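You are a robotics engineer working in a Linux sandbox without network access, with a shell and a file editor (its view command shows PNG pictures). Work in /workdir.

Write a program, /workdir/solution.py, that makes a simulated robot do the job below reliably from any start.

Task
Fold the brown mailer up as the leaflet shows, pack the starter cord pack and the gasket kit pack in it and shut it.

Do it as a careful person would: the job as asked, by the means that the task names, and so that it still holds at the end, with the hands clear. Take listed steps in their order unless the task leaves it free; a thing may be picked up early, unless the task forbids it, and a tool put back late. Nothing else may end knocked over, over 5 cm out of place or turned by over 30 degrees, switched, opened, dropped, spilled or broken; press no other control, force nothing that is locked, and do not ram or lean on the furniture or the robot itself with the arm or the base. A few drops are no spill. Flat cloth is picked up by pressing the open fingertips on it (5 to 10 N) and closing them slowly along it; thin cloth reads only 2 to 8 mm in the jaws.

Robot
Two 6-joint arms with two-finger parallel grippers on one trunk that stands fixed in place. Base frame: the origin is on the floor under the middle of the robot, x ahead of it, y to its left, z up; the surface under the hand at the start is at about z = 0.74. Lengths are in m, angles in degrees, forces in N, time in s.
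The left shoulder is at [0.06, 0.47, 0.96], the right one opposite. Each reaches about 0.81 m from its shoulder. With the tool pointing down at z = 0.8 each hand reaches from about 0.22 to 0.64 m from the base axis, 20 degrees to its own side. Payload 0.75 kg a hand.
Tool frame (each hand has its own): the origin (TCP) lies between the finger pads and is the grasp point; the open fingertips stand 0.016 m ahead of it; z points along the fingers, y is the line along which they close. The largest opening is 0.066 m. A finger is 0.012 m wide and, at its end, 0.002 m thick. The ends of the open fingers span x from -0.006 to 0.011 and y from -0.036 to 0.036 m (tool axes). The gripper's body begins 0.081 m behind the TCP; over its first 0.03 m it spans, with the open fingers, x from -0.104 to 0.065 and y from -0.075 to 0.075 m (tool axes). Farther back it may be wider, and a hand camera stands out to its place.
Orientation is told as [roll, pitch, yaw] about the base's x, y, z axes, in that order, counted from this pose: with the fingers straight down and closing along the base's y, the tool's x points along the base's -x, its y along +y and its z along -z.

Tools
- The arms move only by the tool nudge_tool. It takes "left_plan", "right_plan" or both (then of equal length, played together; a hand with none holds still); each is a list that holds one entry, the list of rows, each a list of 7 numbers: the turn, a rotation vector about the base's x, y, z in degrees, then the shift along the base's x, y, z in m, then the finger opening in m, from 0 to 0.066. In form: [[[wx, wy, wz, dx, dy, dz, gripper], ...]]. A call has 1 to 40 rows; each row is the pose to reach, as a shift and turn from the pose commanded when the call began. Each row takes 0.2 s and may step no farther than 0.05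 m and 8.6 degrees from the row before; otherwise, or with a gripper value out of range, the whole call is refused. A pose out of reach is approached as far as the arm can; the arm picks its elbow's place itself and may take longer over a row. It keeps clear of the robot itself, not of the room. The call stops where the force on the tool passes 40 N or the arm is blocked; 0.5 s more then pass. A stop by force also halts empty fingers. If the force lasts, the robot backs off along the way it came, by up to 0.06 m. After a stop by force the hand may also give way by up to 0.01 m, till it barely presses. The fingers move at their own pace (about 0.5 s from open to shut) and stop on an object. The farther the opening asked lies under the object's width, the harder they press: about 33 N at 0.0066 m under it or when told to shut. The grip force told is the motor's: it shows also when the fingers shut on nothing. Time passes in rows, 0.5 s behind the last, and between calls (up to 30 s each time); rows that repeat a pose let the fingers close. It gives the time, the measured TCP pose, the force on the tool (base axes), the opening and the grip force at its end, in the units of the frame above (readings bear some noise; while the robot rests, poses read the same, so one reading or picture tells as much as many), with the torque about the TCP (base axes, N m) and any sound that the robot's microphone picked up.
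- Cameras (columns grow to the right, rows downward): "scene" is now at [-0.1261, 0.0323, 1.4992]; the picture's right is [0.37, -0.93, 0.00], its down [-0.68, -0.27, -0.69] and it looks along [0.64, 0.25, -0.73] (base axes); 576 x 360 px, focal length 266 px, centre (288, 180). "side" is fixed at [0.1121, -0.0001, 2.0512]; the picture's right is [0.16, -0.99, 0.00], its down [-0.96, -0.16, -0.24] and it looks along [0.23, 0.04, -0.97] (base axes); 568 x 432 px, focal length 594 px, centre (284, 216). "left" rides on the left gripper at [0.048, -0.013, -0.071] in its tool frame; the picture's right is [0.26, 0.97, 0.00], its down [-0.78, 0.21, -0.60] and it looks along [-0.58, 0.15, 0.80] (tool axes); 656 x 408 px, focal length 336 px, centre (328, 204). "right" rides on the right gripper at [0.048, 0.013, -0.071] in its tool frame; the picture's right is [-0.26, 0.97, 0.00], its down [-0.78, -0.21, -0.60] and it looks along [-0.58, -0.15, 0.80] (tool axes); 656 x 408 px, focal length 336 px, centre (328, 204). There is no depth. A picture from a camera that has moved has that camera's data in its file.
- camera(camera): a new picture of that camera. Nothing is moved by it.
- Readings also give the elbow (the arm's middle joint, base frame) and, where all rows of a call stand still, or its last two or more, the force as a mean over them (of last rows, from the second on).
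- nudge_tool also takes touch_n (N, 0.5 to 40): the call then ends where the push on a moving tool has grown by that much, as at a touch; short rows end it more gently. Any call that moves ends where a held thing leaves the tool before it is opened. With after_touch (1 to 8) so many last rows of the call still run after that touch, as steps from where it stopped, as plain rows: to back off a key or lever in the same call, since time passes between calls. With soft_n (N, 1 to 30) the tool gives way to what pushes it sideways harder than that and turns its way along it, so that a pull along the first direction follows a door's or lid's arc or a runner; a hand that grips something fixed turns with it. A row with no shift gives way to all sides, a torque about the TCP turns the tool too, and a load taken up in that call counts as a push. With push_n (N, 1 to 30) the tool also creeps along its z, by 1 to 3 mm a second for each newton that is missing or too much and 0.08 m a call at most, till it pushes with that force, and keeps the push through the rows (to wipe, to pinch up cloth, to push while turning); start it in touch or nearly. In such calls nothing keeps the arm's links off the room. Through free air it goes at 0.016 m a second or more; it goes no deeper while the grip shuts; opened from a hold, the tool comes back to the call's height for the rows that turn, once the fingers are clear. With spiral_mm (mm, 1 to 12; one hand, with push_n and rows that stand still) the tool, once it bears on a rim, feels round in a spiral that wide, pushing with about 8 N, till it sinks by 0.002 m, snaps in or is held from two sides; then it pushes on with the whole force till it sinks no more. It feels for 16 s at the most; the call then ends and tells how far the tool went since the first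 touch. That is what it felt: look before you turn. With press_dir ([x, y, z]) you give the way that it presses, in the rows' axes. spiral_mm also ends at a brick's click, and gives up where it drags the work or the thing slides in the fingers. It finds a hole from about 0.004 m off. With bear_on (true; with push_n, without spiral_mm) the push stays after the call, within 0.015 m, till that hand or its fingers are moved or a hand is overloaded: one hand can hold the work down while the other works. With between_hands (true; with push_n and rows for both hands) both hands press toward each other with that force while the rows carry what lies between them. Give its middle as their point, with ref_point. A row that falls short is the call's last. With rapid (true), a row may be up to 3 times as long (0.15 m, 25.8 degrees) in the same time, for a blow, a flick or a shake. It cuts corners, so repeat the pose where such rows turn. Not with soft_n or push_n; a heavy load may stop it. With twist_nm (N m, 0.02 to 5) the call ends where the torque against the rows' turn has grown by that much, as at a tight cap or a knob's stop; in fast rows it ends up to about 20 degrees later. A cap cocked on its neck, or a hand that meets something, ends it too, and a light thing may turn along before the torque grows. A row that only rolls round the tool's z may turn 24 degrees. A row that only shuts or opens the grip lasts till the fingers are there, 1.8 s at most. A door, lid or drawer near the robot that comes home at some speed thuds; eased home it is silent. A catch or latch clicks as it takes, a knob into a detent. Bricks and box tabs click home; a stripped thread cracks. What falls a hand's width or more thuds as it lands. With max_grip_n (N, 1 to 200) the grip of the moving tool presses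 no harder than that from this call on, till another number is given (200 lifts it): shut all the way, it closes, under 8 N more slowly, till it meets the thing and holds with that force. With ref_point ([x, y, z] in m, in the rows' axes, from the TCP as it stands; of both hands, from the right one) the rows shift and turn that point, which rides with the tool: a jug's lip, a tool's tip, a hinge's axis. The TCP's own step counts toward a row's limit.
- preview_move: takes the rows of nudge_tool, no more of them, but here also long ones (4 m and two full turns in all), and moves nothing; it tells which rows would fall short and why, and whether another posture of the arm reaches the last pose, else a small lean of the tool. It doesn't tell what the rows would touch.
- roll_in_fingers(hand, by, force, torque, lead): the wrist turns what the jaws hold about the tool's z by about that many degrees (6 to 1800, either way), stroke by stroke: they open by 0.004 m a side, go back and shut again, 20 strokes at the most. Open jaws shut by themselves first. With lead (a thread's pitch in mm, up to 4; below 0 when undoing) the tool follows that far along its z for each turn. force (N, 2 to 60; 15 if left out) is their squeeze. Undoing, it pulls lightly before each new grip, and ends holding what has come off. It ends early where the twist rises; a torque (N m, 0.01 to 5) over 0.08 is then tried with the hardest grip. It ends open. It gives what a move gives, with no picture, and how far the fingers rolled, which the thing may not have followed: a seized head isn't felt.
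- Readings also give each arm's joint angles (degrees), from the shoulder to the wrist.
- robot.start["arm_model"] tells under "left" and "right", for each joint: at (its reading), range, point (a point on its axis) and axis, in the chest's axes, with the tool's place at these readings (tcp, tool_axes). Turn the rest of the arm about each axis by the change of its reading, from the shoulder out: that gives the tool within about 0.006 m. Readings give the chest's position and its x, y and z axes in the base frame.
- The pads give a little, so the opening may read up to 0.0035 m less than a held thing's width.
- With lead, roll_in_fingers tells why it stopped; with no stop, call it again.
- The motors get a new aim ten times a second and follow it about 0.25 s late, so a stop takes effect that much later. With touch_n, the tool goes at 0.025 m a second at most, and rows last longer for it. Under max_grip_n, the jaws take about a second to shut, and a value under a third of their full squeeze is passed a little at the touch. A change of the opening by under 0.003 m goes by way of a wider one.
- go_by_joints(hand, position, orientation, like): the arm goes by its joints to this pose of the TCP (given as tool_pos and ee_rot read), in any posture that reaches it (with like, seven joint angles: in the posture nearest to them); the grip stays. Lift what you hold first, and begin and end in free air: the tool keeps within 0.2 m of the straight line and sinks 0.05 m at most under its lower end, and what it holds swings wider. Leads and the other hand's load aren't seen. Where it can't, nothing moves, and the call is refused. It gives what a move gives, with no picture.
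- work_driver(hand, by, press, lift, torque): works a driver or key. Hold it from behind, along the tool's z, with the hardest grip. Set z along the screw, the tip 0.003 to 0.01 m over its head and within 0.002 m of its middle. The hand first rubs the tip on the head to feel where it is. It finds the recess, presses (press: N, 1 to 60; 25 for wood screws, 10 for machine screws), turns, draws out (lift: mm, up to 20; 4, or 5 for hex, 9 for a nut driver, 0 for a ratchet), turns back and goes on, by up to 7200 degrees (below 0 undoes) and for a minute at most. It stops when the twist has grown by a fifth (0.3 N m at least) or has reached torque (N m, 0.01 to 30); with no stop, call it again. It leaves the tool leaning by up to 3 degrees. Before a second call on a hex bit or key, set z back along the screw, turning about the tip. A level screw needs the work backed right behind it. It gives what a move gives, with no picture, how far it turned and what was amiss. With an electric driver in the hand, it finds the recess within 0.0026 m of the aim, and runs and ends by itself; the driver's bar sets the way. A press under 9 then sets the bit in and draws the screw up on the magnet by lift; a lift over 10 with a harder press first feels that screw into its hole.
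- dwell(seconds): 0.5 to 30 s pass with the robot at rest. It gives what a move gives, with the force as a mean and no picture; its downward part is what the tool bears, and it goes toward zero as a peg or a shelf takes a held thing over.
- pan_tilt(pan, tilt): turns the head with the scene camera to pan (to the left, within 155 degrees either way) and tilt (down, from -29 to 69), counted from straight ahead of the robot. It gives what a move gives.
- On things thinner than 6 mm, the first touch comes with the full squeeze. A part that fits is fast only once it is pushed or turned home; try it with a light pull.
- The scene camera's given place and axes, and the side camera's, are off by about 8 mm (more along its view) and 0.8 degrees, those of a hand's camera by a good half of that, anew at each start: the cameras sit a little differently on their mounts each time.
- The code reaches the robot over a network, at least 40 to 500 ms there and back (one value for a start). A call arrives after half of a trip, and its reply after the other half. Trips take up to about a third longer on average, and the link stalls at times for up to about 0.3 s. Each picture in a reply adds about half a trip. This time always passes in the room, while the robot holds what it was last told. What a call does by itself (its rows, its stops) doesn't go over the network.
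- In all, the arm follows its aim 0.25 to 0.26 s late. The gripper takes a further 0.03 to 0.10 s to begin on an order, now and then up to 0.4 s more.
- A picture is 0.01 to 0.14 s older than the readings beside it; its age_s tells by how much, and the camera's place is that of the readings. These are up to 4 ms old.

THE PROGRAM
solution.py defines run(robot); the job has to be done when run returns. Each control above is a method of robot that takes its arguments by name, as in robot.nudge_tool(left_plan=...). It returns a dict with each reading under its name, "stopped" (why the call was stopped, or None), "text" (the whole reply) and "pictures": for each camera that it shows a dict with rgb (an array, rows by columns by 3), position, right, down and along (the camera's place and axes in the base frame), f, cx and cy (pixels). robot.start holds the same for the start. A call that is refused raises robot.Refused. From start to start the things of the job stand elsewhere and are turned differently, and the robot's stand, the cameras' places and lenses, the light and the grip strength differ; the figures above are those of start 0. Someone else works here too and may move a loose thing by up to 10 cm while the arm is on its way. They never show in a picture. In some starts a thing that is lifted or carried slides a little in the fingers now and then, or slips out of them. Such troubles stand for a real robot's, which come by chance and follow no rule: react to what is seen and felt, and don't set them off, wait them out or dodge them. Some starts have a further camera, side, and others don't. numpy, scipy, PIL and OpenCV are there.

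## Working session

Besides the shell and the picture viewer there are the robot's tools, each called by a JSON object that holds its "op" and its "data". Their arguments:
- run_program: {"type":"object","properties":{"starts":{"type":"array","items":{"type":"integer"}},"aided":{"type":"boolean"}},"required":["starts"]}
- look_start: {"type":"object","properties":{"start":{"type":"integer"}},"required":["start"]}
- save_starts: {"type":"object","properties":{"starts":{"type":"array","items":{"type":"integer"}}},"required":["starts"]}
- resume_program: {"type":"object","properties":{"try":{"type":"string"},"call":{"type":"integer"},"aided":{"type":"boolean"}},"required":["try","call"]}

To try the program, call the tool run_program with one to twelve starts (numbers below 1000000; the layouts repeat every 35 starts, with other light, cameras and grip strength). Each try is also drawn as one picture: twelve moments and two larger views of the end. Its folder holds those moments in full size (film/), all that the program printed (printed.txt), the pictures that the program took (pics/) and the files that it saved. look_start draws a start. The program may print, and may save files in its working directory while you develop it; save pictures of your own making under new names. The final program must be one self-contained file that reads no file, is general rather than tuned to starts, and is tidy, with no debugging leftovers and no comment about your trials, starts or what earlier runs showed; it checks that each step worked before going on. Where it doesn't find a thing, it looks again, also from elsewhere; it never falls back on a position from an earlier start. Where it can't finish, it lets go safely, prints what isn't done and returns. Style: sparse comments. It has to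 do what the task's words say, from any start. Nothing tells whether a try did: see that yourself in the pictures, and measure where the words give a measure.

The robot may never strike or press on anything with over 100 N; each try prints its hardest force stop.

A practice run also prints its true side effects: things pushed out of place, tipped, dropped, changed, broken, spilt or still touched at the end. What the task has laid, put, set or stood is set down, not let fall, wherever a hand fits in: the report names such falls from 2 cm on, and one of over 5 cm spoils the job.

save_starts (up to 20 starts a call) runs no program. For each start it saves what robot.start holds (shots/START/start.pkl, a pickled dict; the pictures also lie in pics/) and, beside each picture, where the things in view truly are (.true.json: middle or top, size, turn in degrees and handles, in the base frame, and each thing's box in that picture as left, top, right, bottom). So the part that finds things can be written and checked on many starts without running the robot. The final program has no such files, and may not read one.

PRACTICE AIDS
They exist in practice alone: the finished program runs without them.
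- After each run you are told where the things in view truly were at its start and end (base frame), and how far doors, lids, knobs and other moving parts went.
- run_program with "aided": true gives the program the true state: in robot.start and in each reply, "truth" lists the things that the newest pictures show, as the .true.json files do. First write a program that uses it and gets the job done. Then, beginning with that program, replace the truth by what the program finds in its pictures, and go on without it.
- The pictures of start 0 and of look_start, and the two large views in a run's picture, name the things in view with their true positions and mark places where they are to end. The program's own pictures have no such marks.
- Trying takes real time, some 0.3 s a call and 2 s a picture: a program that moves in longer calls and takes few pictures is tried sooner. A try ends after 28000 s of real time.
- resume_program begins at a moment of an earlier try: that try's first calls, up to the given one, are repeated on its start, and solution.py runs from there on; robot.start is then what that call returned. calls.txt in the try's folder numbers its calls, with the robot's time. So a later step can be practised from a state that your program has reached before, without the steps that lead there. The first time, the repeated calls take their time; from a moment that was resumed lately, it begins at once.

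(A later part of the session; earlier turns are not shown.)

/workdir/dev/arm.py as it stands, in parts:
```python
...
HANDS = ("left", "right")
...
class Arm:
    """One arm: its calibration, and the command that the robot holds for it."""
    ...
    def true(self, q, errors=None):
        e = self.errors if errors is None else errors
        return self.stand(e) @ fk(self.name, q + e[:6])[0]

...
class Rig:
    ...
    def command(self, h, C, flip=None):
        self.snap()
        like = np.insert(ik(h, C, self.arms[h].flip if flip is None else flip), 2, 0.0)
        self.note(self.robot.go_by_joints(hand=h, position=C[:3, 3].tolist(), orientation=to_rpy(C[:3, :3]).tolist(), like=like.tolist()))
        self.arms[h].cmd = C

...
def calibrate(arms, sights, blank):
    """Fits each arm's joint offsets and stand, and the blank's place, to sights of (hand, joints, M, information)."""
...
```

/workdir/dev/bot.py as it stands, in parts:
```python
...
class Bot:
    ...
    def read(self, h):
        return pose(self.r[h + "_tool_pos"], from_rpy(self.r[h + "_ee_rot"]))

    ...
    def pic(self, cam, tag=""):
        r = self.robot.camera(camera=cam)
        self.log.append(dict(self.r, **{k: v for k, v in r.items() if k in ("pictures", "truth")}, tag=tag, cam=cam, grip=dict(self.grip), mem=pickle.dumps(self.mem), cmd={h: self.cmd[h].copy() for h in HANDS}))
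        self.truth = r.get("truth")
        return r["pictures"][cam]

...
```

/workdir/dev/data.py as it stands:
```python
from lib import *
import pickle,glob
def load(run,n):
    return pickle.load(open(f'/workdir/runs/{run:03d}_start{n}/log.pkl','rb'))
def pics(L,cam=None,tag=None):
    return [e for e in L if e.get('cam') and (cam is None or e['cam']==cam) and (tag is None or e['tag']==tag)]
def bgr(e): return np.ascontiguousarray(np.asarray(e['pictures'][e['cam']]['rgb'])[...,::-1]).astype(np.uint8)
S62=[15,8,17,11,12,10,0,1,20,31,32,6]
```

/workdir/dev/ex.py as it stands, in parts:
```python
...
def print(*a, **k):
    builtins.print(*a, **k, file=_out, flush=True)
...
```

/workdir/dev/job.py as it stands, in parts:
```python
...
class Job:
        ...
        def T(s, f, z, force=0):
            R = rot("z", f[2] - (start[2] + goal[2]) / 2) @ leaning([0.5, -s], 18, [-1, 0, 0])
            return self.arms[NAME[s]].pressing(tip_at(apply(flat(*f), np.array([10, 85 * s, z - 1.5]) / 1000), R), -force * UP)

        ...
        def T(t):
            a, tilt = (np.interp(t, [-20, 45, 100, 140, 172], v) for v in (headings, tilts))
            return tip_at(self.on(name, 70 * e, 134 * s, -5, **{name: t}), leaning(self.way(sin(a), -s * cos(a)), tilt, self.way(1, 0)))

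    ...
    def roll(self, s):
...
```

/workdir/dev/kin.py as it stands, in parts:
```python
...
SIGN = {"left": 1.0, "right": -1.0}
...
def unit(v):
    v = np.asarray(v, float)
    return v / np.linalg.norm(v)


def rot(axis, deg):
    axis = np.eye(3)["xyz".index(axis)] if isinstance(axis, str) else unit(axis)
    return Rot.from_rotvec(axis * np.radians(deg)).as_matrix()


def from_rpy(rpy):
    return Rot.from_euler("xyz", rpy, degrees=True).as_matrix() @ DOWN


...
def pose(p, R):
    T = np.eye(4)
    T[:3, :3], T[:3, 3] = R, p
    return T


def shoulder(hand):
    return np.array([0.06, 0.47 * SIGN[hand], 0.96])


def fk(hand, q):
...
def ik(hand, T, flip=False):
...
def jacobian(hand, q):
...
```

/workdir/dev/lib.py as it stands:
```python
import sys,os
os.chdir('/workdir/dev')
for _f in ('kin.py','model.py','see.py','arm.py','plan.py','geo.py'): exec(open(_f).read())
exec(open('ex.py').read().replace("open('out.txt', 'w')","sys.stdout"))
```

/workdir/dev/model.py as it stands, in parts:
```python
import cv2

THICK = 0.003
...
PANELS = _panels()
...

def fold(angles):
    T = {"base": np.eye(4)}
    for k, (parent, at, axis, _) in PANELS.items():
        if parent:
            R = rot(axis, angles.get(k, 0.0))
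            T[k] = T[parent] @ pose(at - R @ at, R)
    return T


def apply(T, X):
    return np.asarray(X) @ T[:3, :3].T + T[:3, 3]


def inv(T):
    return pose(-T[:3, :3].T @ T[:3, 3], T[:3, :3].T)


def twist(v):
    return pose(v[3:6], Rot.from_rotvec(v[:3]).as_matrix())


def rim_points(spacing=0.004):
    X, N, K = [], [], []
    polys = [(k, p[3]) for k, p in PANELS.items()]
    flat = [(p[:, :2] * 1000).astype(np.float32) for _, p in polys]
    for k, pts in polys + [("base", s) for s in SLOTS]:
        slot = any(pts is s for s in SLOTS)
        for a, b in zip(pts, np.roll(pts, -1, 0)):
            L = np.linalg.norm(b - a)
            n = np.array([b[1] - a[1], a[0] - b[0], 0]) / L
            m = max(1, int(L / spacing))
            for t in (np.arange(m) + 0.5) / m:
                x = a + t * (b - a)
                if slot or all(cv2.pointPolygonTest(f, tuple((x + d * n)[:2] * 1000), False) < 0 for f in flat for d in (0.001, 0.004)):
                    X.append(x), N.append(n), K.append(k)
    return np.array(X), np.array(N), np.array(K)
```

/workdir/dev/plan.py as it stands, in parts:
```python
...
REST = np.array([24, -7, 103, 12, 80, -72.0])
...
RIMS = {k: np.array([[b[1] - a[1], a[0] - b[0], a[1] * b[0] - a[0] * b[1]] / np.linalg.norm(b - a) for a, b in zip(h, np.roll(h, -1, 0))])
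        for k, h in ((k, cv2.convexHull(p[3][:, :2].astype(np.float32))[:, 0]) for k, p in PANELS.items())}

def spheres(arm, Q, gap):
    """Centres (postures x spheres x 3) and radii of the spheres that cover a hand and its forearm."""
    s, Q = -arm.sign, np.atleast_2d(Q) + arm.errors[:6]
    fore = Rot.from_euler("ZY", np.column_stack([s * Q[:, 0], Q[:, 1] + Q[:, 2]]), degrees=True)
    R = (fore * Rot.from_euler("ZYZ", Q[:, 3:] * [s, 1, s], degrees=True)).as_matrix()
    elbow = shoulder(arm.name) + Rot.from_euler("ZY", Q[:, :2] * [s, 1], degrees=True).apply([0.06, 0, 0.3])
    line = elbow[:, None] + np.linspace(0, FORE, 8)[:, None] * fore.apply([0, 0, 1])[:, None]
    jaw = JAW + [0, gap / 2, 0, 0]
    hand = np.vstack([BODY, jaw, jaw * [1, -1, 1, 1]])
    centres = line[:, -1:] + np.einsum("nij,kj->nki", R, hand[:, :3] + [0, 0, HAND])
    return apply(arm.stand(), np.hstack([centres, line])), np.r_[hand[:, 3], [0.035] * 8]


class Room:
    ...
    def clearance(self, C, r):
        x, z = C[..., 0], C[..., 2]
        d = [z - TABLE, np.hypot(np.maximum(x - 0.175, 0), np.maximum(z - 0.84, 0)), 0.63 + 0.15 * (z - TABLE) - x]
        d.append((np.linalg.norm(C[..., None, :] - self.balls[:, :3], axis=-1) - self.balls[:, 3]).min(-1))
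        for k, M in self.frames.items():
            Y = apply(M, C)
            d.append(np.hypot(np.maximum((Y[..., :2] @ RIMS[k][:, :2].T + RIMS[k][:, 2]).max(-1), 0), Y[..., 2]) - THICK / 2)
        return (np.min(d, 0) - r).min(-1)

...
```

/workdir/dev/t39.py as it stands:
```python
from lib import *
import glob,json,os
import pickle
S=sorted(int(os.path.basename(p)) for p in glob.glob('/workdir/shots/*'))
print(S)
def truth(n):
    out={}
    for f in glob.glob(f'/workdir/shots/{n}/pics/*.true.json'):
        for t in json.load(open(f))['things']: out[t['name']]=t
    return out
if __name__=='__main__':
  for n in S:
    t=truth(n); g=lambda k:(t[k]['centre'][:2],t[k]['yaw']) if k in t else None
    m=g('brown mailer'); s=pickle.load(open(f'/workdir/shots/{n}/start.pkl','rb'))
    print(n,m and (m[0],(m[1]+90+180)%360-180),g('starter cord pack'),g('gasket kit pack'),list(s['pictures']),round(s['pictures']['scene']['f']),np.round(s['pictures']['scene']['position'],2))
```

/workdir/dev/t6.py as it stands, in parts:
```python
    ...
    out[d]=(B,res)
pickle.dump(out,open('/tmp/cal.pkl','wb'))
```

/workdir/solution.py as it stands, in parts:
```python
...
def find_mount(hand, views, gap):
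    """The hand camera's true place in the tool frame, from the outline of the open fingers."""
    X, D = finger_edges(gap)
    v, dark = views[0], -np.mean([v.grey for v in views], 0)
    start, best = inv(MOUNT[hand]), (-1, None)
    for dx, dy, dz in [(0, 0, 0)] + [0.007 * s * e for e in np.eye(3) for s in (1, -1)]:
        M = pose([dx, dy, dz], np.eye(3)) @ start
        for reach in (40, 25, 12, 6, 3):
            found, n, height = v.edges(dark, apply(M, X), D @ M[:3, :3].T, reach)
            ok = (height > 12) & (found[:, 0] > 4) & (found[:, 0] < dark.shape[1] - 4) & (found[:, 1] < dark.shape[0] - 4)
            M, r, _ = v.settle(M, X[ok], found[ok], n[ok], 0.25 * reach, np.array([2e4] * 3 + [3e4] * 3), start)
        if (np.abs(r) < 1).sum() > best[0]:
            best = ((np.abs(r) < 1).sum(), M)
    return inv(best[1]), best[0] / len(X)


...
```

View /tmp/m.png

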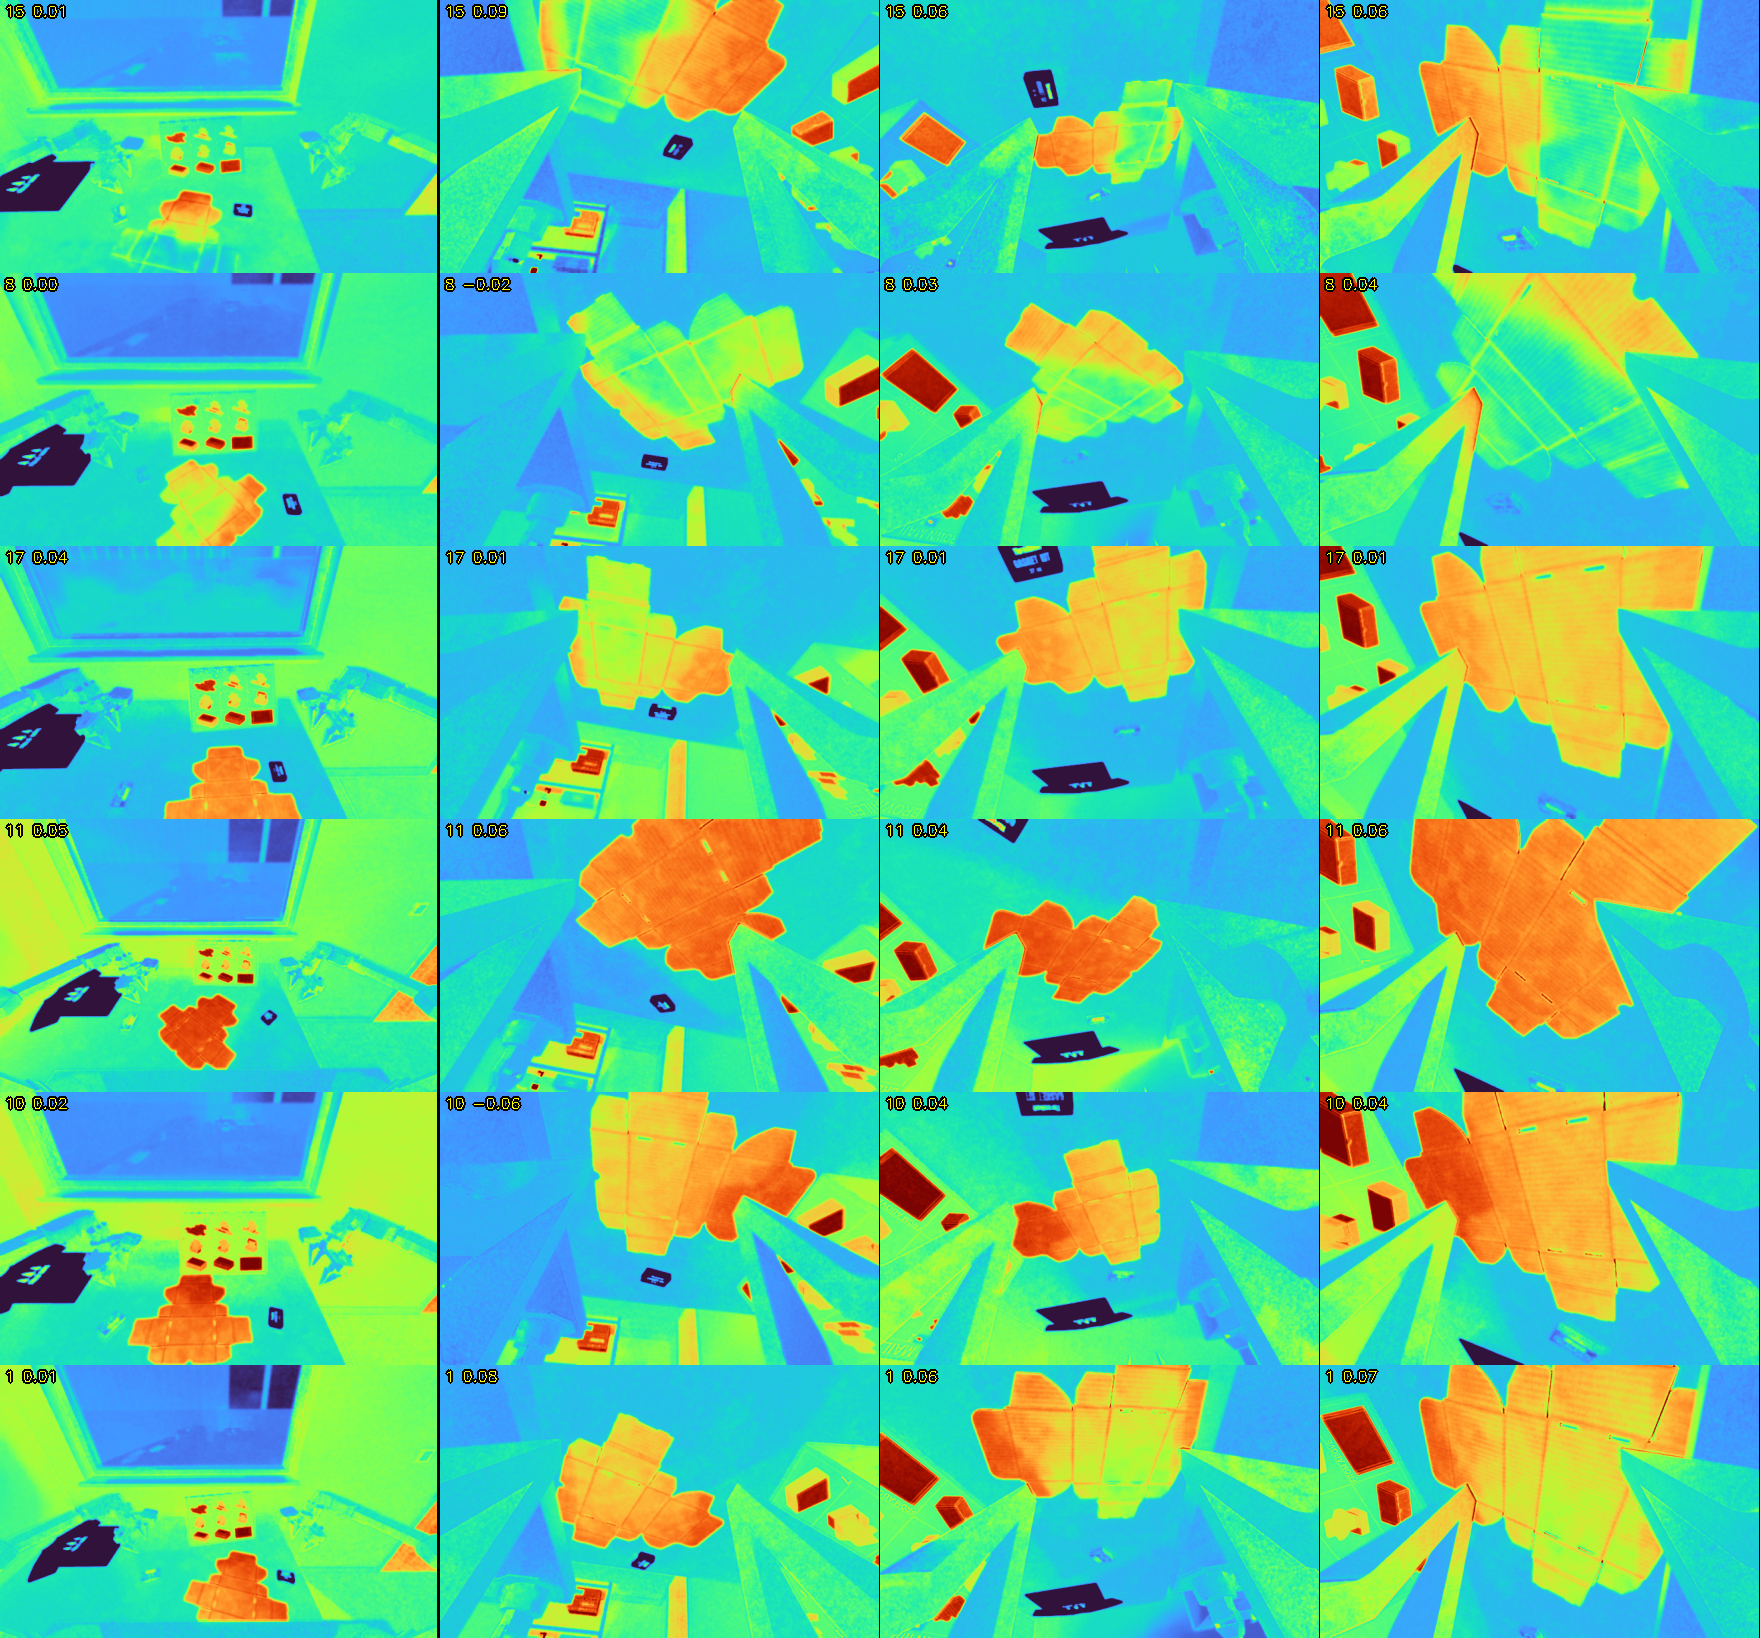

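```bash
cd /workdir/dev; cp see.py see_v1.py; cp model.py model_v1.py; cp arm.py arm_v1.py; cp job.py job_v3.py
python3 - <<'E'
s=open('model.py').read()
s=s[:s.index('def rim_points')].rstrip()+'\n'
s=s.replace(s[s.index('SLOTS ='):s.index('def fold')],'\n\n')
open('model.py','w').write(s)
E
cat > see.py <<'E'
from scipy.ndimage import map_coordinates
from scipy.optimize import least_squares

TABLE = 0.74
MID = TABLE + THICK / 2
UP = np.array([0, 0, 1.0])
PLATE = (0.175, 0.84)
PACKS = {1: (0.090, 0.052, 0.019), -1: (0.076, 0.050, 0.018)}
COLOUR = {1: "green", -1: "blue"}
MOUNT = {h: pose([0.048, -0.0128 * s, -0.0712 - 0.0008 * s], Rot.from_matrix(
    [[0.256 * s, -0.7757, -0.5769], [0.9667, 0.2054 * s, 0.1527 * s], [0, -0.5968, 0.8024]]).as_matrix()) for h, s in SIGN.items()}
FINGER = np.array([[16.5, 19.6, -25], [8.2, 2.4, 15.6], [8.2, 0, 15.6], [-1.5, 0, 15.6], [-21.5, 5.5, -40]]) / 1000
FINGER_HULL = np.array([(8.2, 0, 16), (8.2, 2.4, 16), (-1.5, 0, 16), (-1.5, 2.4, 16), (26, 5, -40), (19, 21, -30), (22, 24, -40),
                        (-21.5, 5, -40), (-16, 24, -40), (31, 6, -52), (31, 25, -52), (-26, 6, -52), (-26, 25, -52)]) / 1000


def flat(x, y, yaw, z=MID):
    return pose([x, y, z], rot("z", yaw))


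def place(B):
    return np.r_[B[:2, 3], np.degrees(np.arctan2(B[1, 0], B[0, 0]))]


def untwist(T):
    return np.r_[Rot.from_matrix(T[:3, :3]).as_rotvec(), T[:3, 3]]


class Slab:
    """A flat convex piece, with points along its rim and their outward normals."""

    def __init__(self, corners, thick, spacing):
        self.thick, X, N = thick, [], []
        self.corners = np.vstack([corners + z * thick * UP for z in (-0.5, 0.5)])
        for a, b in zip(corners, np.roll(corners, -1, 0)):
            n = max(1, int(np.linalg.norm(b - a) / spacing))
            X += [a + (k + 0.5) / n * (b - a) for k in range(n)]
            N += [np.cross(unit(b - a), UP)] * n
        self.rim, self.normals = np.array(X), np.array(N)
        hull = cv2.convexHull(corners[:, :2].astype(np.float32))[:, 0]
        self.sides = np.array([[b[1] - a[1], a[0] - b[0], a[1] * b[0] - a[0] * b[1]] / np.linalg.norm(b - a) for a, b in zip(hull, np.roll(hull, -1, 0))])

    def outside(self, Y):
        return (Y[..., :2] @ self.sides[:, :2].T + self.sides[:, 2]).max(-1)


SLABS = {k: Slab(p[3], THICK, 0.005) for k, p in PANELS.items()}
SLABS.update({s: Slab(np.array([(-1, -1, 0), (1, -1, 0), (1, 1, 0), (-1, 1, 0)]) * size / 2, size[2], 0.003) for s, size in PACKS.items()})


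def placed(B, angles):
    return {k: B @ F for k, F in fold(angles).items()}


class View:
    def __init__(self, pic, white=None):
        self.f, self.c = pic["f"], np.array([pic["cx"], pic["cy"]]) - 0.5
        self.pose = pose(pic["position"], Rot.from_matrix(np.column_stack([pic["right"], pic["down"], pic["along"]])).as_matrix())
        self.rgb = cv2.GaussianBlur(np.asarray(pic["rgb"], np.float32), (0, 0), 0.7)
        self.grey = self.rgb.mean(2)
        self.hidden = np.zeros(self.grey.shape, np.uint8)
        self.white = self.table_colour() if white is None else white
        R, G, B = (self.rgb / self.white).transpose(2, 0, 1)
        glare = np.clip((self.rgb[..., 0] - 232) / 20, 0, 1)
        self.tint = {"card": np.clip((R - B) / (R + B + 30) / 0.16 + 0.7 * glare, 0, 1),
                     "green": np.clip((G - np.maximum(R, B)) / (G + 30) / 0.2, 0, 1), "blue": np.clip((B - R) / (B + 30) / 0.35, 0, 1)}
        self.sharp = {"card": (R - SHARP * B) / (cv2.blur(R, (15, 15)) + 30) / 0.35, "green": self.tint["green"], "blue": self.tint["blue"]}

    def table_colour(self):
        spots = np.mgrid[0.25:0.56:0.01, -0.3:0.55:0.01, TABLE:1].reshape(3, -1).T
        uv = self.pixels(spots)
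        u, v = uv[self.clear(uv)].astype(int).T
        colours = self.rgb[v, u] / self.grey[v, u, None].clip(1)
        colours = colours[(self.grey[v, u] > 60) & (self.rgb[v, u, 0] < 240)]
        order = np.argsort(colours[:, 0] - colours[:, 2])
        return np.median(colours[order[len(order) // 10:len(order) // 2]], 0).astype(np.float32)

    def project(self, Y):
        return Y[..., :2] / np.maximum(Y[..., 2:], 1e-3) * self.f + self.c

    def pixels(self, X):
        return self.project(apply(inv(self.pose), X))

    def paint(self, mask, X):
        cv2.fillConvexPoly(mask, cv2.convexHull(np.clip(self.pixels(X) * 8, -1e5, 1e5).astype(np.int32)), 1, shift=3)

    def clear(self, uv, margin=4, mask=None):
        H, W = self.grey.shape
        ok = (uv[:, 0] > margin) & (uv[:, 0] < W - margin - 1) & (uv[:, 1] > margin) & (uv[:, 1] < H - margin - 1)
        u, v = np.round(uv[ok]).astype(int).T
        ok[ok] = (self.hidden if mask is None else mask)[v, u] == 0
        return ok

    def outline(self, frames, whole=False):
        """Points on the silhouette of the slabs in these frames, their outward normals across the view, and their slabs."""
        mask, X, N, owners = np.zeros_like(self.hidden), [], [], []
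        for k, F in frames.items():
            slab, eye = SLABS[k], apply(inv(F), self.pose[:3, 3])
            self.paint(mask, apply(F, slab.corners))
            side_seen = ((eye - slab.rim) * slab.normals).sum(1) > 0
            rim = slab.rim + np.outer(np.where(side_seen, -0.5, 0.5) * np.sign(eye[2]) * slab.thick, UP)
            across = np.cross(np.cross(UP, slab.normals), eye - rim) * np.sign(eye[2])
            X.append(apply(F, rim)), N.append(across @ F[:3, :3].T), owners.extend([k] * len(rim))
        X, N = np.vstack(X), np.vstack(N)
        N /= np.linalg.norm(N, axis=1, keepdims=True)
        depth = apply(inv(self.pose), X)[:, 2:]
        ok = depth[:, 0] > 0.03
        for px in (2, 5):
            uv = self.pixels(X + px * depth / self.f * N)
            ok &= self.clear(uv, mask=mask) & (whole | self.clear(uv))
        return X[ok], N[ok], np.array(owners, object)[ok]

    def contrast(self, colour, moves, X, N, width):
        """For each move of the outline, how much more of the colour lies just inside it than just outside."""
        px = width * self.f / np.median(apply(inv(self.pose), X)[:, 2])
        image = np.pad(np.where(self.hidden, np.nan, cv2.GaussianBlur(self.tint[colour], (0, 0), px / 2)), 1, constant_values=np.nan)
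        M, every = (inv(self.pose) @ moves).astype(np.float32), max(1, len(X) // 120)
        sides = []
        for P in (X - width * N, X + width * N):
            uv = self.project(P[::every].astype(np.float32) @ M[:, :3, :3].transpose(0, 2, 1) + M[:, None, :3, 3]) + 1.5
            sides.append(image[uv[..., 1].clip(0, len(image) - 1).astype(int), uv[..., 0].clip(0, image.shape[1] - 1).astype(int)])
        return np.nansum(sides[0] - sides[1], 1) / sides[0].shape[1]

    def edges(self, image, X, N, reach):
        """How far along N (pixels) the image falls most steeply, how deeply, and the pixels that a metre along N makes."""
        uv = self.pixels(X)
        along = np.cross(N, X - self.pose[:3, 3])
        d, out = self.pixels(X + 1e-4 * along) - uv, self.pixels(X + 1e-4 * N) - uv
        n = np.column_stack([-d[:, 1], d[:, 0]]) / (np.linalg.norm(d, axis=1)[:, None] + 1e-12)
        gain = (n * out).sum(1) * 1e4
        n *= np.sign(gain)[:, None]
        s = np.arange(-reach - 2, reach + 2.01, 0.5)
        Q = uv[:, None] + s[None, :, None] * n[:, None]
        profile = map_coordinates(image, [Q[..., 1], Q[..., 0]], order=1, mode="nearest")
        fall, s = profile[:, :-4] - profile[:, 4:], s[2:-2]
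        i, j = np.arange(len(X)), (fall * np.exp(-0.5 * (s / reach) ** 2)).argmax(1).clip(2, len(s) - 3)
        w = np.stack([np.maximum(fall[i, j + k] - 0.5 * fall[i, j], 0) for k in range(-2, 3)], 1) + 1e-9
        off = s[j] + 0.5 * (w @ np.arange(-2, 3)) / w.sum(1)
        return off, fall[i, j] * self.clear(uv + off[:, None] * n), np.abs(gain)

    def settle(self, image, X, N, reach, floor, stiff, start=None):
        """Moves the camera so that the outline lies on the image's edges; gives the misses and the information gained."""
        off, height, gain = self.edges(image, X, N, reach)
        ok, W = height > floor, inv(self.pose)
        g = N[ok] @ W[:3, :3].T * gain[ok, None]
        J = np.hstack([np.cross(apply(W, X[ok]), g), g])
        step = solve(J, off[ok], 0.22 * reach, np.array(stiff), 0 if start is None else untwist(inv(start) @ self.pose))
        self.pose = self.pose @ inv(twist(step))
        miss = off[ok] - J @ step
        return miss, J.T @ (J / (1 + (miss[:, None] / (0.22 * reach)) ** 2))


SHARP = 0.8


def solve(J, off, scale, stiff, rest):
    """A robust least-squares step, with springs that draw it toward `rest`."""
    step = np.zeros(J.shape[1])
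    for _ in range(5):
        w = 1 / (1 + ((off - J @ step) / scale) ** 2)
        step = np.linalg.solve(J.T @ (J * w[:, None]) + np.diag(stiff), J.T @ (w * off) + stiff * rest)
    return step


def find_mount(hand, views, gap):
    """The hand camera's true place in the tool frame, from the outline of the open fingers."""
    X, D = [], []
    for s in (1, -1):
        V = (FINGER + [0, gap / 2, 0]) * [1, s, 1]
        for a, b, n in ((0, 1, 24), (2, 3, 8), (3, 4, 24)):
            X.append(V[a] + ((np.arange(n) + 0.5) / n)[:, None] * (V[b] - V[a]))
            D.append(np.tile(s * unit(V[b] - V[a]), (n, 1)))
    X, D, tries = np.vstack(X), np.vstack(D), []
    view, dark = copy.copy(views[0]), -np.mean([v.grey for v in views], 0)
    view.hidden = np.zeros_like(view.hidden)
    for d in [np.zeros(3)] + [0.007 * s * e for e in np.eye(3) for s in (1, -1)]:
        view.pose = MOUNT[hand] @ pose(d, np.eye(3))
        for reach in (40, 40, 25, 12, 6, 3):
            N = np.cross(X - view.pose[:3, 3], D)
            miss, _ = view.settle(dark, X, N / np.linalg.norm(N, axis=1, keepdims=True), reach, 12, [2e4] * 3 + [3e4] * 3, MOUNT[hand])
        tries.append(((np.abs(miss) < 1).sum() / len(X), view.pose))
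    return max(tries, key=lambda t: t[0])


def grid(*ranges):
    return np.stack(np.meshgrid(*(np.arange(-n, n + 1) * step for n, step in ranges)), -1).reshape(-1, len(ranges))


def seek(views, colour, frames, centre, far, turn, step):
    """The slide and turn about the centre that best lays the slabs on that colour, and its score."""
    steps = grid(*[(round(far / step), step)] * 2, (round(turn / 6), 6))
    moves = np.tile(np.eye(4), (len(steps), 1, 1))
    moves[:, :3, :3] = Rot.from_euler("z", steps[:, 2:], degrees=True).as_matrix()
    moves[:, :2, 3] = centre[:2] + steps[:, :2] - moves[:, :2, :2] @ centre[:2]
    outlines = [(v, *v.outline(frames, True)[:2]) for v in views]
    score = sum(v.contrast(colour, moves, X, N, step) for v, X, N in outlines if len(X) > 10) + np.zeros(len(moves))
    return moves[score.argmax()], score.max()


def register(view, frames, swing=0):
    """Finds the camera's pose from the mailer's outline; gives the information on it, or None where the outline doesn't fit."""
    X, N, _ = view.outline(frames, True)
    if swing and len(X) > 20:
        turns = np.array([view.pose @ pose([0, 0, 0], R) @ inv(view.pose) for R in Rot.from_rotvec(grid(*[(swing // 2, 2)] * 3), degrees=True).as_matrix()])
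        view.pose = inv(turns[view.contrast("card", turns, X, N, 0.012).argmax()]) @ view.pose
    for reach in (20, 20, 12, 12) * bool(swing) + (8, 6, 4, 3):
        X, N, _ = view.outline(frames)
        if len(X) < 40:
            return None
        miss, info = view.settle(view.sharp["card"], X, N, reach, 0.15, [1e3] * 3 + [1e4] * 3)
    view.share = (np.abs(miss) < 1.5).sum() / len(X), len(X)
    return info if (np.abs(miss) < 1.5).sum() > 0.55 * len(X) else None
E
sed -i 's/^import cv2/import copy\nimport cv2/' model.py
python3 - <<'E'
s=open('plan.py').read()
s=s.replace(s[s.index('RIMS ='):s.index('def spheres')],'\n\n')
s=s.replace("np.maximum((Y[..., :2] @ RIMS[k][:, :2].T + RIMS[k][:, 2]).max(-1), 0)","np.maximum(SLABS[k].outside(Y), 0)")
open('plan.py','w').write(s)
E
cat > t46.py <<'E'
from data import *
import time
for n in S62:
    L=load(62,n); out=[]
    tb=[t for e in L for t in e.get('truth') or [] if t['name']=='brown mailer'][0]
    for t in (33,43):
        e=pics(L,'scene',f'scene{t}')[0]; t0=time.time()
        v=View(e['pictures']['scene'])
        v.paint(v.hidden,np.array([(x,y,PLATE[1]) for x in (0.05,PLATE[0]) for y in (-.7,.7)]))
        B=flat(.36,.08,0); M,sc=seek([v],'card',placed(B,{}),B[:3,3],.24,66,.016)
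        p=place(M@B); P0=v.pose; info=register(v,placed(M@B,{}))
        p2=place(P0@inv(v.pose)@M@B)
        tr=np.r_[tb['centre'][:2],tb['yaw']+90]
        out.append(f'{sc:.2f} {((p-tr)*[1e3,1e3,1]).round()} {((p2-tr)*[1e3,1e3,1]).round()} {np.round(v.share,2)} {time.time()-t0:.1f}s')
    print(n,v.white.round(2),*out)
E
python3 t46.py
```

```text
15 [1.04 1.04 0.92] 0.46 [ 17. -12.   0.] [-10. -14.   1.] [  0.55 208.  ] 1.9s 0.39 [ 17. -12.   0.] [ -7. -12.   1.] [  0.51 212.  ] 0.9s
8 [1.02 1.02 0.97] 0.62 [19. -3.  3.] [ 5.  4. -0.] [  1. 222.] 2.5s 0.63 [19. -3.  3.] [ 5.  5. -0.] [  1. 244.] 0.7s
17 [1.03 1.01 0.95] 0.62 [4. 0. 3.] [-4.  2.  1.] [  1. 180.] 2.7s 0.58 [-12.   0.   3.] [-3.  4.  1.] [  1. 214.] 0.8s
11 [1.09 1.01 0.91] 0.68 [1. 2. 3.] [-5.  0.  0.] [  1. 247.] 0.8s 0.66 [1. 2. 3.] [-5.  1.  0.] [  1. 246.] 1.6s
12 [1.06 1.01 0.93] 0.58 [ 8.  0. -0.] [-5. -7. -0.] [  1. 209.] 1.0s 0.57 [ 8.  0. -0.] [-5. -8.  0.] [  1. 209.] 0.8s
10 [1.04 1.03 0.93] 0.69 [18. -3. -1.] [13.  1.  0.] [  1. 239.] 0.7s 0.73 [18. -3. -1.] [12. -0.  0.] [  1. 287.] 1.3s
0 [1.01 1.03 0.96] 0.81 [ 9. -7.  2.] [11. -6.  0.] [  1. 239.] 0.7s 0.69 [ 9. -7.  2.] [10. -6.  0.] [  1. 243.] 0.9s
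1 [1.04 1.02 0.94] 0.53 [ -8. -10.   3.] [-11.  -2.   0.] [  1. 204.] 1.7s 0.51 [ -8. -10.   3.] [-12.  -2.   0.] [  1. 202.] 0.7s
20 [1.02 1.02 0.96] 0.66 [ -7. -12.  -2.] [-12. -11.   0.] [  1. 199.] 2.2s 0.61 [ -7. -12.  -2.] [-13. -11.   0.] [  1. 225.] 0.7s
31 [1.   1.02 0.97] 0.49 [-21.  -0.   1.] [-12.   1.  -1.] [  0.99 186.  ] 1.2s 0.48 [-21.  -0.   1.] [-13.  -1.  -1.] [  1. 181.] 0.7s
32 [1.06 1.01 0.92] 0.79 [ 11. -12.  -1.] [ -3. -14.   0.] [  1. 258.] 2.5s 0.74 [ 11. -12.  -1.] [ -2. -14.   0.] [  1. 287.] 0.7s
6 [1.   1.02 0.98] 0.56 [5. 8. 0.] [-8.  0. -0.] [  1. 212.] 1.4s 0.56 [ 5. -8.  0.] [-8. -0. -0.] [  1. 210.] 0.7s
```

```bash
cd /workdir/dev; cat > t47.py <<'E'
from data import *
import time
def qof(e,h):
    read=np.delete(e[h+'_joint angles'],2); q=ik(h,pose(e[h+'_tool_pos'],from_rpy(e[h+'_ee_rot'])),read[4]<0)
    return q if q is not None and np.abs(q-read).max()<.7 else read
def hide(v,arm,q,gap):
    v.hidden[:]=0; v.pose=arm.true(q)@arm.mount
    for s in (1,-1): v.paint(v.hidden,apply(arm.true(q),(FINGER_HULL+[0,gap/2,0])*[1,s,1]))
    v.hidden=cv2.dilate(v.hidden,np.ones((9,9),np.uint8))
def cal(n,verbose=True):
    L=load(62,n); t0=time.time()
    tb=[t for e in L for t in e.get('truth') or [] if t['name']=='brown mailer'][0]; tr=np.r_[tb['centre'][:2],tb['yaw']+90]
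    v=View(pics(L,'scene','scene33')[0]['pictures']['scene'])
    v.paint(v.hidden,np.array([(x,y,PLATE[1]) for x in (0.05,PLATE[0]) for y in (-.7,.7)]))
    B=flat(.36,.08,0); M,sc=seek([v],'card',placed(B,{}),B[:3,3],.24,66,.016); B=M@B; blank=place(B)
    arms={h:Arm(h) for h in HANDS}; shots=[]; ms=[]
    for h in HANDS:
        E=[e for e in pics(L,h) if e['tag']!='pack']; V=[]
        for e in E: V.append(View(e['pictures'][h],V[0].white if V else None))
        sh,arms[h].mount=find_mount(h,V,E[0][h+'_finger_gap']); ms.append(round(float(sh),2))
        shots+=[(h,qof(e,h),v,e[h+'_finger_gap']) for e,v in zip(E,V)]
    for swing in (12,0):
        S=[]; sh=[]
        for h,q,v,g in shots:
            hide(v,arms[h],q,g); v.share=(0,0); info=register(v,placed(flat(*blank),{}),swing); sh.append(v.share)
            if info is not None: S.append((h,q,inv(v.pose)@flat(*blank),info))
        blank,res=calibrate(arms,S,blank)
        if verbose and len(S)<len(shots): print('  miss',swing,[(i,round(float(a),2),b) for i,(a,b) in enumerate(sh) if a<.56])
    d=[]
    for h,q,M,_ in S:
        D=arms[h].true(q)@arms[h].mount@M; d.append((place(D)-blank)*[1e3,1e3,1])
    if verbose: print(n,ms,len(S),((blank-tr)*[1e3,1e3,1]).round(),'res %.1f %.1f'%(np.median(res),res.max()),'xy',np.std(d,0).round(2),[arms[h].errors[:6].round().astype(int).tolist() for h in HANDS],'%.0fs'%(time.time()-t0))
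    return arms,blank,tr,shots,res
if __name__=='__main__':
  for n in S62:
    arms,blank,tr,_,_=cal(n)
    pickle.dump(({h:(a.errors,a.mount) for h,a in arms.items()},blank,tr),open(f'cal62_{n}.pkl','wb'))
E
OMP_NUM_THREADS=1 python3 t47.py
```

```text
15 [0.96, 1.0] 17 [ 1. -1. -0.] res 3.2 6.3 xy [0.8  0.83 0.17] [[0, 0, 0, 0, -1, 2], [-2, 0, 0, 3, 2, 0]] 12s
  miss 12 [(12, 0.27, 153), (14, 0.41, 145)]
  miss 0 [(12, 0.27, 154), (14, 0.35, 176)]
8 [1.0, 0.98] 16 [-2.  4.  0.] res 2.7 6.7 xy [0.84 0.67 0.19] [[0, 1, 0, -1, 2, -2], [0, 0, 0, 3, -1, -1]] 13s
17 [0.99, 0.98] 18 [ 2. -1.  0.] res 2.6 6.8 xy [0.74 0.94 0.17] [[-1, 0, 0, 2, -1, 1], [0, 0, 0, 0, 0, 0]] 15s
11 [0.96, 1.0] 18 [-6.  2. -0.] res 2.5 5.5 xy [0.63 0.53 0.16] [[0, 0, 0, 1, 2, 3], [0, 0, 0, 2, 2, -1]] 12s
12 [1.0, 0.99] 17 [-1.  0.  0.] res 1.9 3.6 xy [0.51 0.34 0.1 ] [[0, 0, 0, 0, 1, 0], [0, 0, 0, -1, 0, -1]] 10s
10 [1.0, 0.97] 18 [0. 4. 1.] res 2.6 5.2 xy [0.78 0.79 0.14] [[1, 0, 0, -3, 1, 0], [0, 0, 0, 3, 0, 1]] 11s
0 [1.0, 0.97] 18 [2. 3. 1.] res 2.7 5.7 xy [0.75 0.67 0.15] [[-1, 0, 0, 1, 2, -1], [1, 0, 0, -1, -2, 0]] 6s
1 [0.88, 0.98] 18 [-2. -2. -0.] res 2.1 4.8 xy [0.54 0.34 0.12] [[1, 0, 0, -2, -1, 1], [-1, 0, 1, 1, 1, -1]] 6s
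20 [0.96, 0.96] 17 [ 8. -1. -0.] res 3.8 7.6 xy [0.92 0.89 0.21] [[0, 1, 0, 1, -3, -3], [-2, 0, 0, 5, 0, -1]] 7s
  miss 12 [(6, 0.54, 134)]
  miss 0 [(6, 0.54, 134)]
31 [0.99, 0.98] 17 [3. 1. 0.] res 2.6 6.5 xy [0.69 1.03 0.16] [[-1, 0, 0, 2, 1, -1], [0, 0, -1, 1, -1, -2]] 6s
32 [1.0, 1.0] 18 [-4.  2.  0.] res 1.9 7.1 xy [0.4  0.95 0.13] [[0, 0, 0, 0, 2, 3], [0, 0, 0, -1, 0, -3]] 7s
6 [0.99, 1.0] 18 [10. -0.  0.] res 2.5 4.6 xy [0.57 0.64 0.13] [[-1, 0, 0, 2, -2, -2], [0, 0, 0, 0, -3, 4]] 6s
```

```bash
cd /workdir/dev; cat > t48.py <<'E'
from t47 import *
D={}
for n in S62:
    arms,blank,tr,shots,res=cal(n,False); S=[]
    for h,q,v,g in shots:
        hide(v,arms[h],q,g); info=register(v,placed(flat(*blank),{}),0)
        if info is not None: S.append((h,q,inv(v.pose)@flat(*blank),info))
    D[n]=(arms,blank,S)
pickle.dump(D,open('/tmp/cal.pkl','wb'))
E
OMP_NUM_THREADS=1 python3 t48.py
cat > t49.py <<'E'
from t47 import *
D=pickle.load(open('/tmp/cal.pkl','rb'))
def torque(h,q):
    T,e,w=fk(h,q); J=jacobian(h,q)
    c=T[:3,3]-0.11*T[:3,2]
    s=-SIGN[h]; at=[shoulder(h)]*2+[e,w,w,w]
    t=np.array([np.cross(c-p,[0,0,-1.])@a for p,a in zip(at,J[3:].T)])
    t[1]+=1.0*np.cross(e-shoulder(h),[0,0,-1.])@J[3:,1]+.6*np.cross(w-shoulder(h),[0,0,-1.])@J[3:,1]; t[2]+=.6*np.cross(w-e,[0,0,-1.])@J[3:,2]
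    return t/np.array([1,.8,.5,.09,.09,1])
def fit(n,mode):
    arms,blank,S=D[n]
    spread=np.r_[3,2,3,8,3,5,[.006]*3,[.005]*3,[1e-6 if 'g' not in mode else 1]*6,[1e-9 if 'm' not in mode else .005]*3,[1e-9 if 'm' not in mode else .001]*3,[1e-6 if 's' not in mode else .02]*6]
    slack = np.diag([0.0012] * 3 + [0.0004] * 3) ** 2
    roots = [np.linalg.cholesky(np.linalg.inv(np.linalg.inv(info + 1e-3 * np.eye(6)) + slack)).T for _, _, _, info in S]
    tq=[torque(h,q) for h,q,_,_ in S]; K=len(spread)
    def cam(x,h,q,t):
        e=x[K*HANDS.index(h):][:K]*spread
        return arms[h].true(q+e[12:18]*t+e[24:30]*(q-REST),e[:12])@arms[h].mount@twist(e[18:24])
    def misses(x):
        B=flat(*(blank+x[-3:]*[.05,.05,10]))
        return [L@untwist(M@inv(B)@cam(x,h,q,t)) for (h,q,M,_),L,t in zip(S,roots,tq)]
    x0=np.zeros(2*K+3)
    for i,h in enumerate(HANDS): x0[K*i:K*i+12]=arms[h].errors/spread[:12]
    r=least_squares(lambda x:np.concatenate(misses(x)+[x]),x0,max_nfev=6); x=r.x
    return 2*r.cost,[(x[K*i:K*i+K]*spread) for i in range(2)]
for n in S62[:8]:
    o=[fit(n,m) for m in ('','g','m','s','gm')]
    print(n,[round(a) for a,_ in o],[e[13:17].round(1).tolist() for e in o[4][1]],[(e[18:24]*1e3).round(1).tolist() for e in o[4][1]])
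E
OMP_NUM_THREADS=1 python3 t49.py
```

```text
15 [206, 197, 182, 144, 177] [[0.1, -0.1, -0.2, -0.1], [-0.0, -0.2, -0.2, -0.1]] [[-0.4, -2.8, -3.0, 0.6, -0.5, 0.7], [-1.0, -0.6, -0.2, -0.1, -0.3, -0.4]]
8 [180, 157, 164, 147, 150] [[0.2, 0.5, -0.1, -0.1], [0.1, -0.0, -0.2, -0.4]] [[0.8, 0.6, 0.6, -0.0, 0.2, -0.8], [0.8, 0.5, 0.4, -0.1, 0.3, -0.2]]
17 [217, 203, 211, 163, 200] [[-0.0, 0.2, 0.2, 0.0], [-0.2, -0.0, 0.2, -0.1]] [[-0.2, -0.4, -0.6, 0.1, 0.0, -0.3], [0.5, -0.0, -0.0, -0.0, -0.3, 0.4]]
11 [143, 135, 116, 114, 111] [[0.1, -0.1, -0.0, -0.1], [0.2, 0.1, -0.2, -0.0]] [[1.7, -2.1, -2.4, 0.4, 0.4, -0.3], [-1.4, -0.7, -0.9, 0.2, 0.1, -0.5]]
12 [78, 70, 54, 63, 49] [[0.3, 0.2, -0.1, -0.1], [-0.0, 0.1, 0.0, -0.0]] [[-2.0, 1.0, 1.1, -0.2, 0.7, -0.7], [-1.6, 1.2, 1.2, -0.2, -0.1, 0.0]]
10 [203, 198, 194, 160, 188] [[-0.0, -0.2, 0.1, 0.0], [-0.1, -0.2, -0.1, -0.1]] [[0.2, -1.4, -1.3, 0.2, -0.4, 0.4], [-0.6, 1.0, 1.1, -0.2, -0.3, 0.2]]
0 [170, 155, 149, 124, 139] [[-0.2, 0.2, 0.2, 0.0], [-0.2, 0.1, 0.1, 0.0]] [[0.5, -0.9, -0.8, 0.2, -0.4, 0.1], [-0.4, 1.8, 1.8, -0.3, -0.3, 0.4]]
1 [101, 97, 73, 87, 66] [[-0.2, 0.1, -0.1, -0.1], [0.1, -0.1, -0.2, -0.3]] [[-1.4, -1.0, -1.0, 0.1, -0.6, 1.0], [-3.3, 1.2, 1.2, -0.2, -0.1, -0.4]]
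```

```bash
cd /workdir/dev
cat > t50.py <<'E'
from data import *
L=load(62,0)
for e in L[:12]: print(e.get('cam'),list((e.get('pictures') or {})),e['time'],len(e.get('truth') or []))
print([k for k in L[0]])
print(L[0]['text'][:1500])
from t39 import truth
t=truth(15); print([(k,v) for k,v in t.items() if 'mailer ' not in k])
E
python3 t50.py; head -20 /workdir/runs/062_start0/calls.txt | cut -c1-150
```

```text
None [] 3.7 16
None [] 7.6 16
None [] 9.0 16
scene ['scene'] 9.001 16
None [] 10.7 16
scene ['scene'] 10.700999999999999 16
None [] 12.2 16
scene ['scene'] 12.200999999999999 16
left ['left'] 12.200999999999999 16
None [] 14.8 16
left ['left'] 14.801 16
None [] 17.1 16
['stopped', 'text', 'time', 'left_tool_pos', 'left_ee_rot', 'left_ft_force', 'left_ft_torque', 'left_finger_gap', 'left_grasp_force', 'left_joint angles', 'left_elbow', 'right_tool_pos', 'right_ee_rot', 'right_ft_force', 'right_ft_torque', 'right_finger_gap', 'right_grasp_force', 'right_joint angles', 'right_elbow', "left joints allow a turn about the tool's z of", 'chest position', 'chest axes', 'head pan, tilt', 'truth', 'pictures', 'state']
time: 3.7
left_tool_pos: [0.3499, 0.2947, 1.0457]
left_ee_rot: [-0.9, -13.5, -94.0]
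left_ft_force: [10.1, -5.9, 3.4]
left_ft_torque: [0.21, 0.23, -0.05]
left_finger_gap: 0.0659
left_grasp_force: 0.0
left_joint angles: [23.5, -6.7, 0.0, 101.5, 13.1, 81.8, -72.1]
left_elbow: [0.0821, 0.4624, 1.2657]
right_tool_pos: [0.335, -0.115, 1.0402]
right_ee_rot: [-0.6, 0.5, 0.1]
right_ft_force: [-1.6, -3.1, -1.2]
right_ft_torque: [0.16, -0.07, -0.02]
right_finger_gap: 0.0659
right_grasp_force: 0.0
right_joint angles: [52.2, 18.5, 0.0, 68.7, 0.0, 93.5, 52.1]
right_elbow: [0.1539, -0.3558, 1.2238]
left joints allow a turn about the tool's z of: [100.0, -240.0]
chest position: [-0.0001, 0.0002, 0.9599]
chest axes: [[1.0, 0.0, 0.0], [0.0, 1.0, 0.0], [0.0, 0.0, 1.0]]
head pan, tilt: [21.7, 46.6]
[0, 1, 2, 3, 4, 5, 6, 7, 8, 9, 10, 11, 12, 13, 14, 15, 16, 17, 18, 19, 20, 21, 22, 23, 24, 25, 26, 27, 28, 29, 30, 31, 32, 33, 34]
[('brown mailer', {'name': 'brown mailer', 'centre': [0.295, 0.172, 0.741], 'size': [0.186, 0.113, 0.003], 'yaw': -102.0, 'tilt': 0, 'foot_top_z': [0.74, 0.743]}), ('starter cord pack', {'name': 'starter cord pack', 'centre': [0.457, 0.436, 0.749], 'size': [0.09, 0.052, 0.019], 'yaw': -151.0, 'tilt': 0, 'foot_top_z': [0.74, 0.759], 'box': [264, 48, 345, 160]}), ('gasket kit pack', {'name': 'gasket kit pack', 'centre': [0.466, -0.096, 0.749], 'size': [0.076, 0.05, 0.018], 'yaw': 81.0, 'tilt': 0, 'foot_top_z': [0.74, 0.758]})]
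1 3.7 s nudge_tool
2 7.6 s nudge_tool
3 9.0 s pan_tilt
4 9.2 s camera
5 10.7 s pan_tilt
6 10.8 s camera
7 12.2 s pan_tilt
8 12.4 s camera
9 12.6 s camera
10 14.8 s nudge_tool
11 14.9 s camera
12 17.1 s nudge_tool
13 17.2 s camera
14 20.7 s nudge_tool
15 20.8 s camera
16 25.2 s nudge_tool
17 25.4 s camera
18 28.6 s nudge_tool
19 28.8 s camera
20 32.8 s nudge_tool
```

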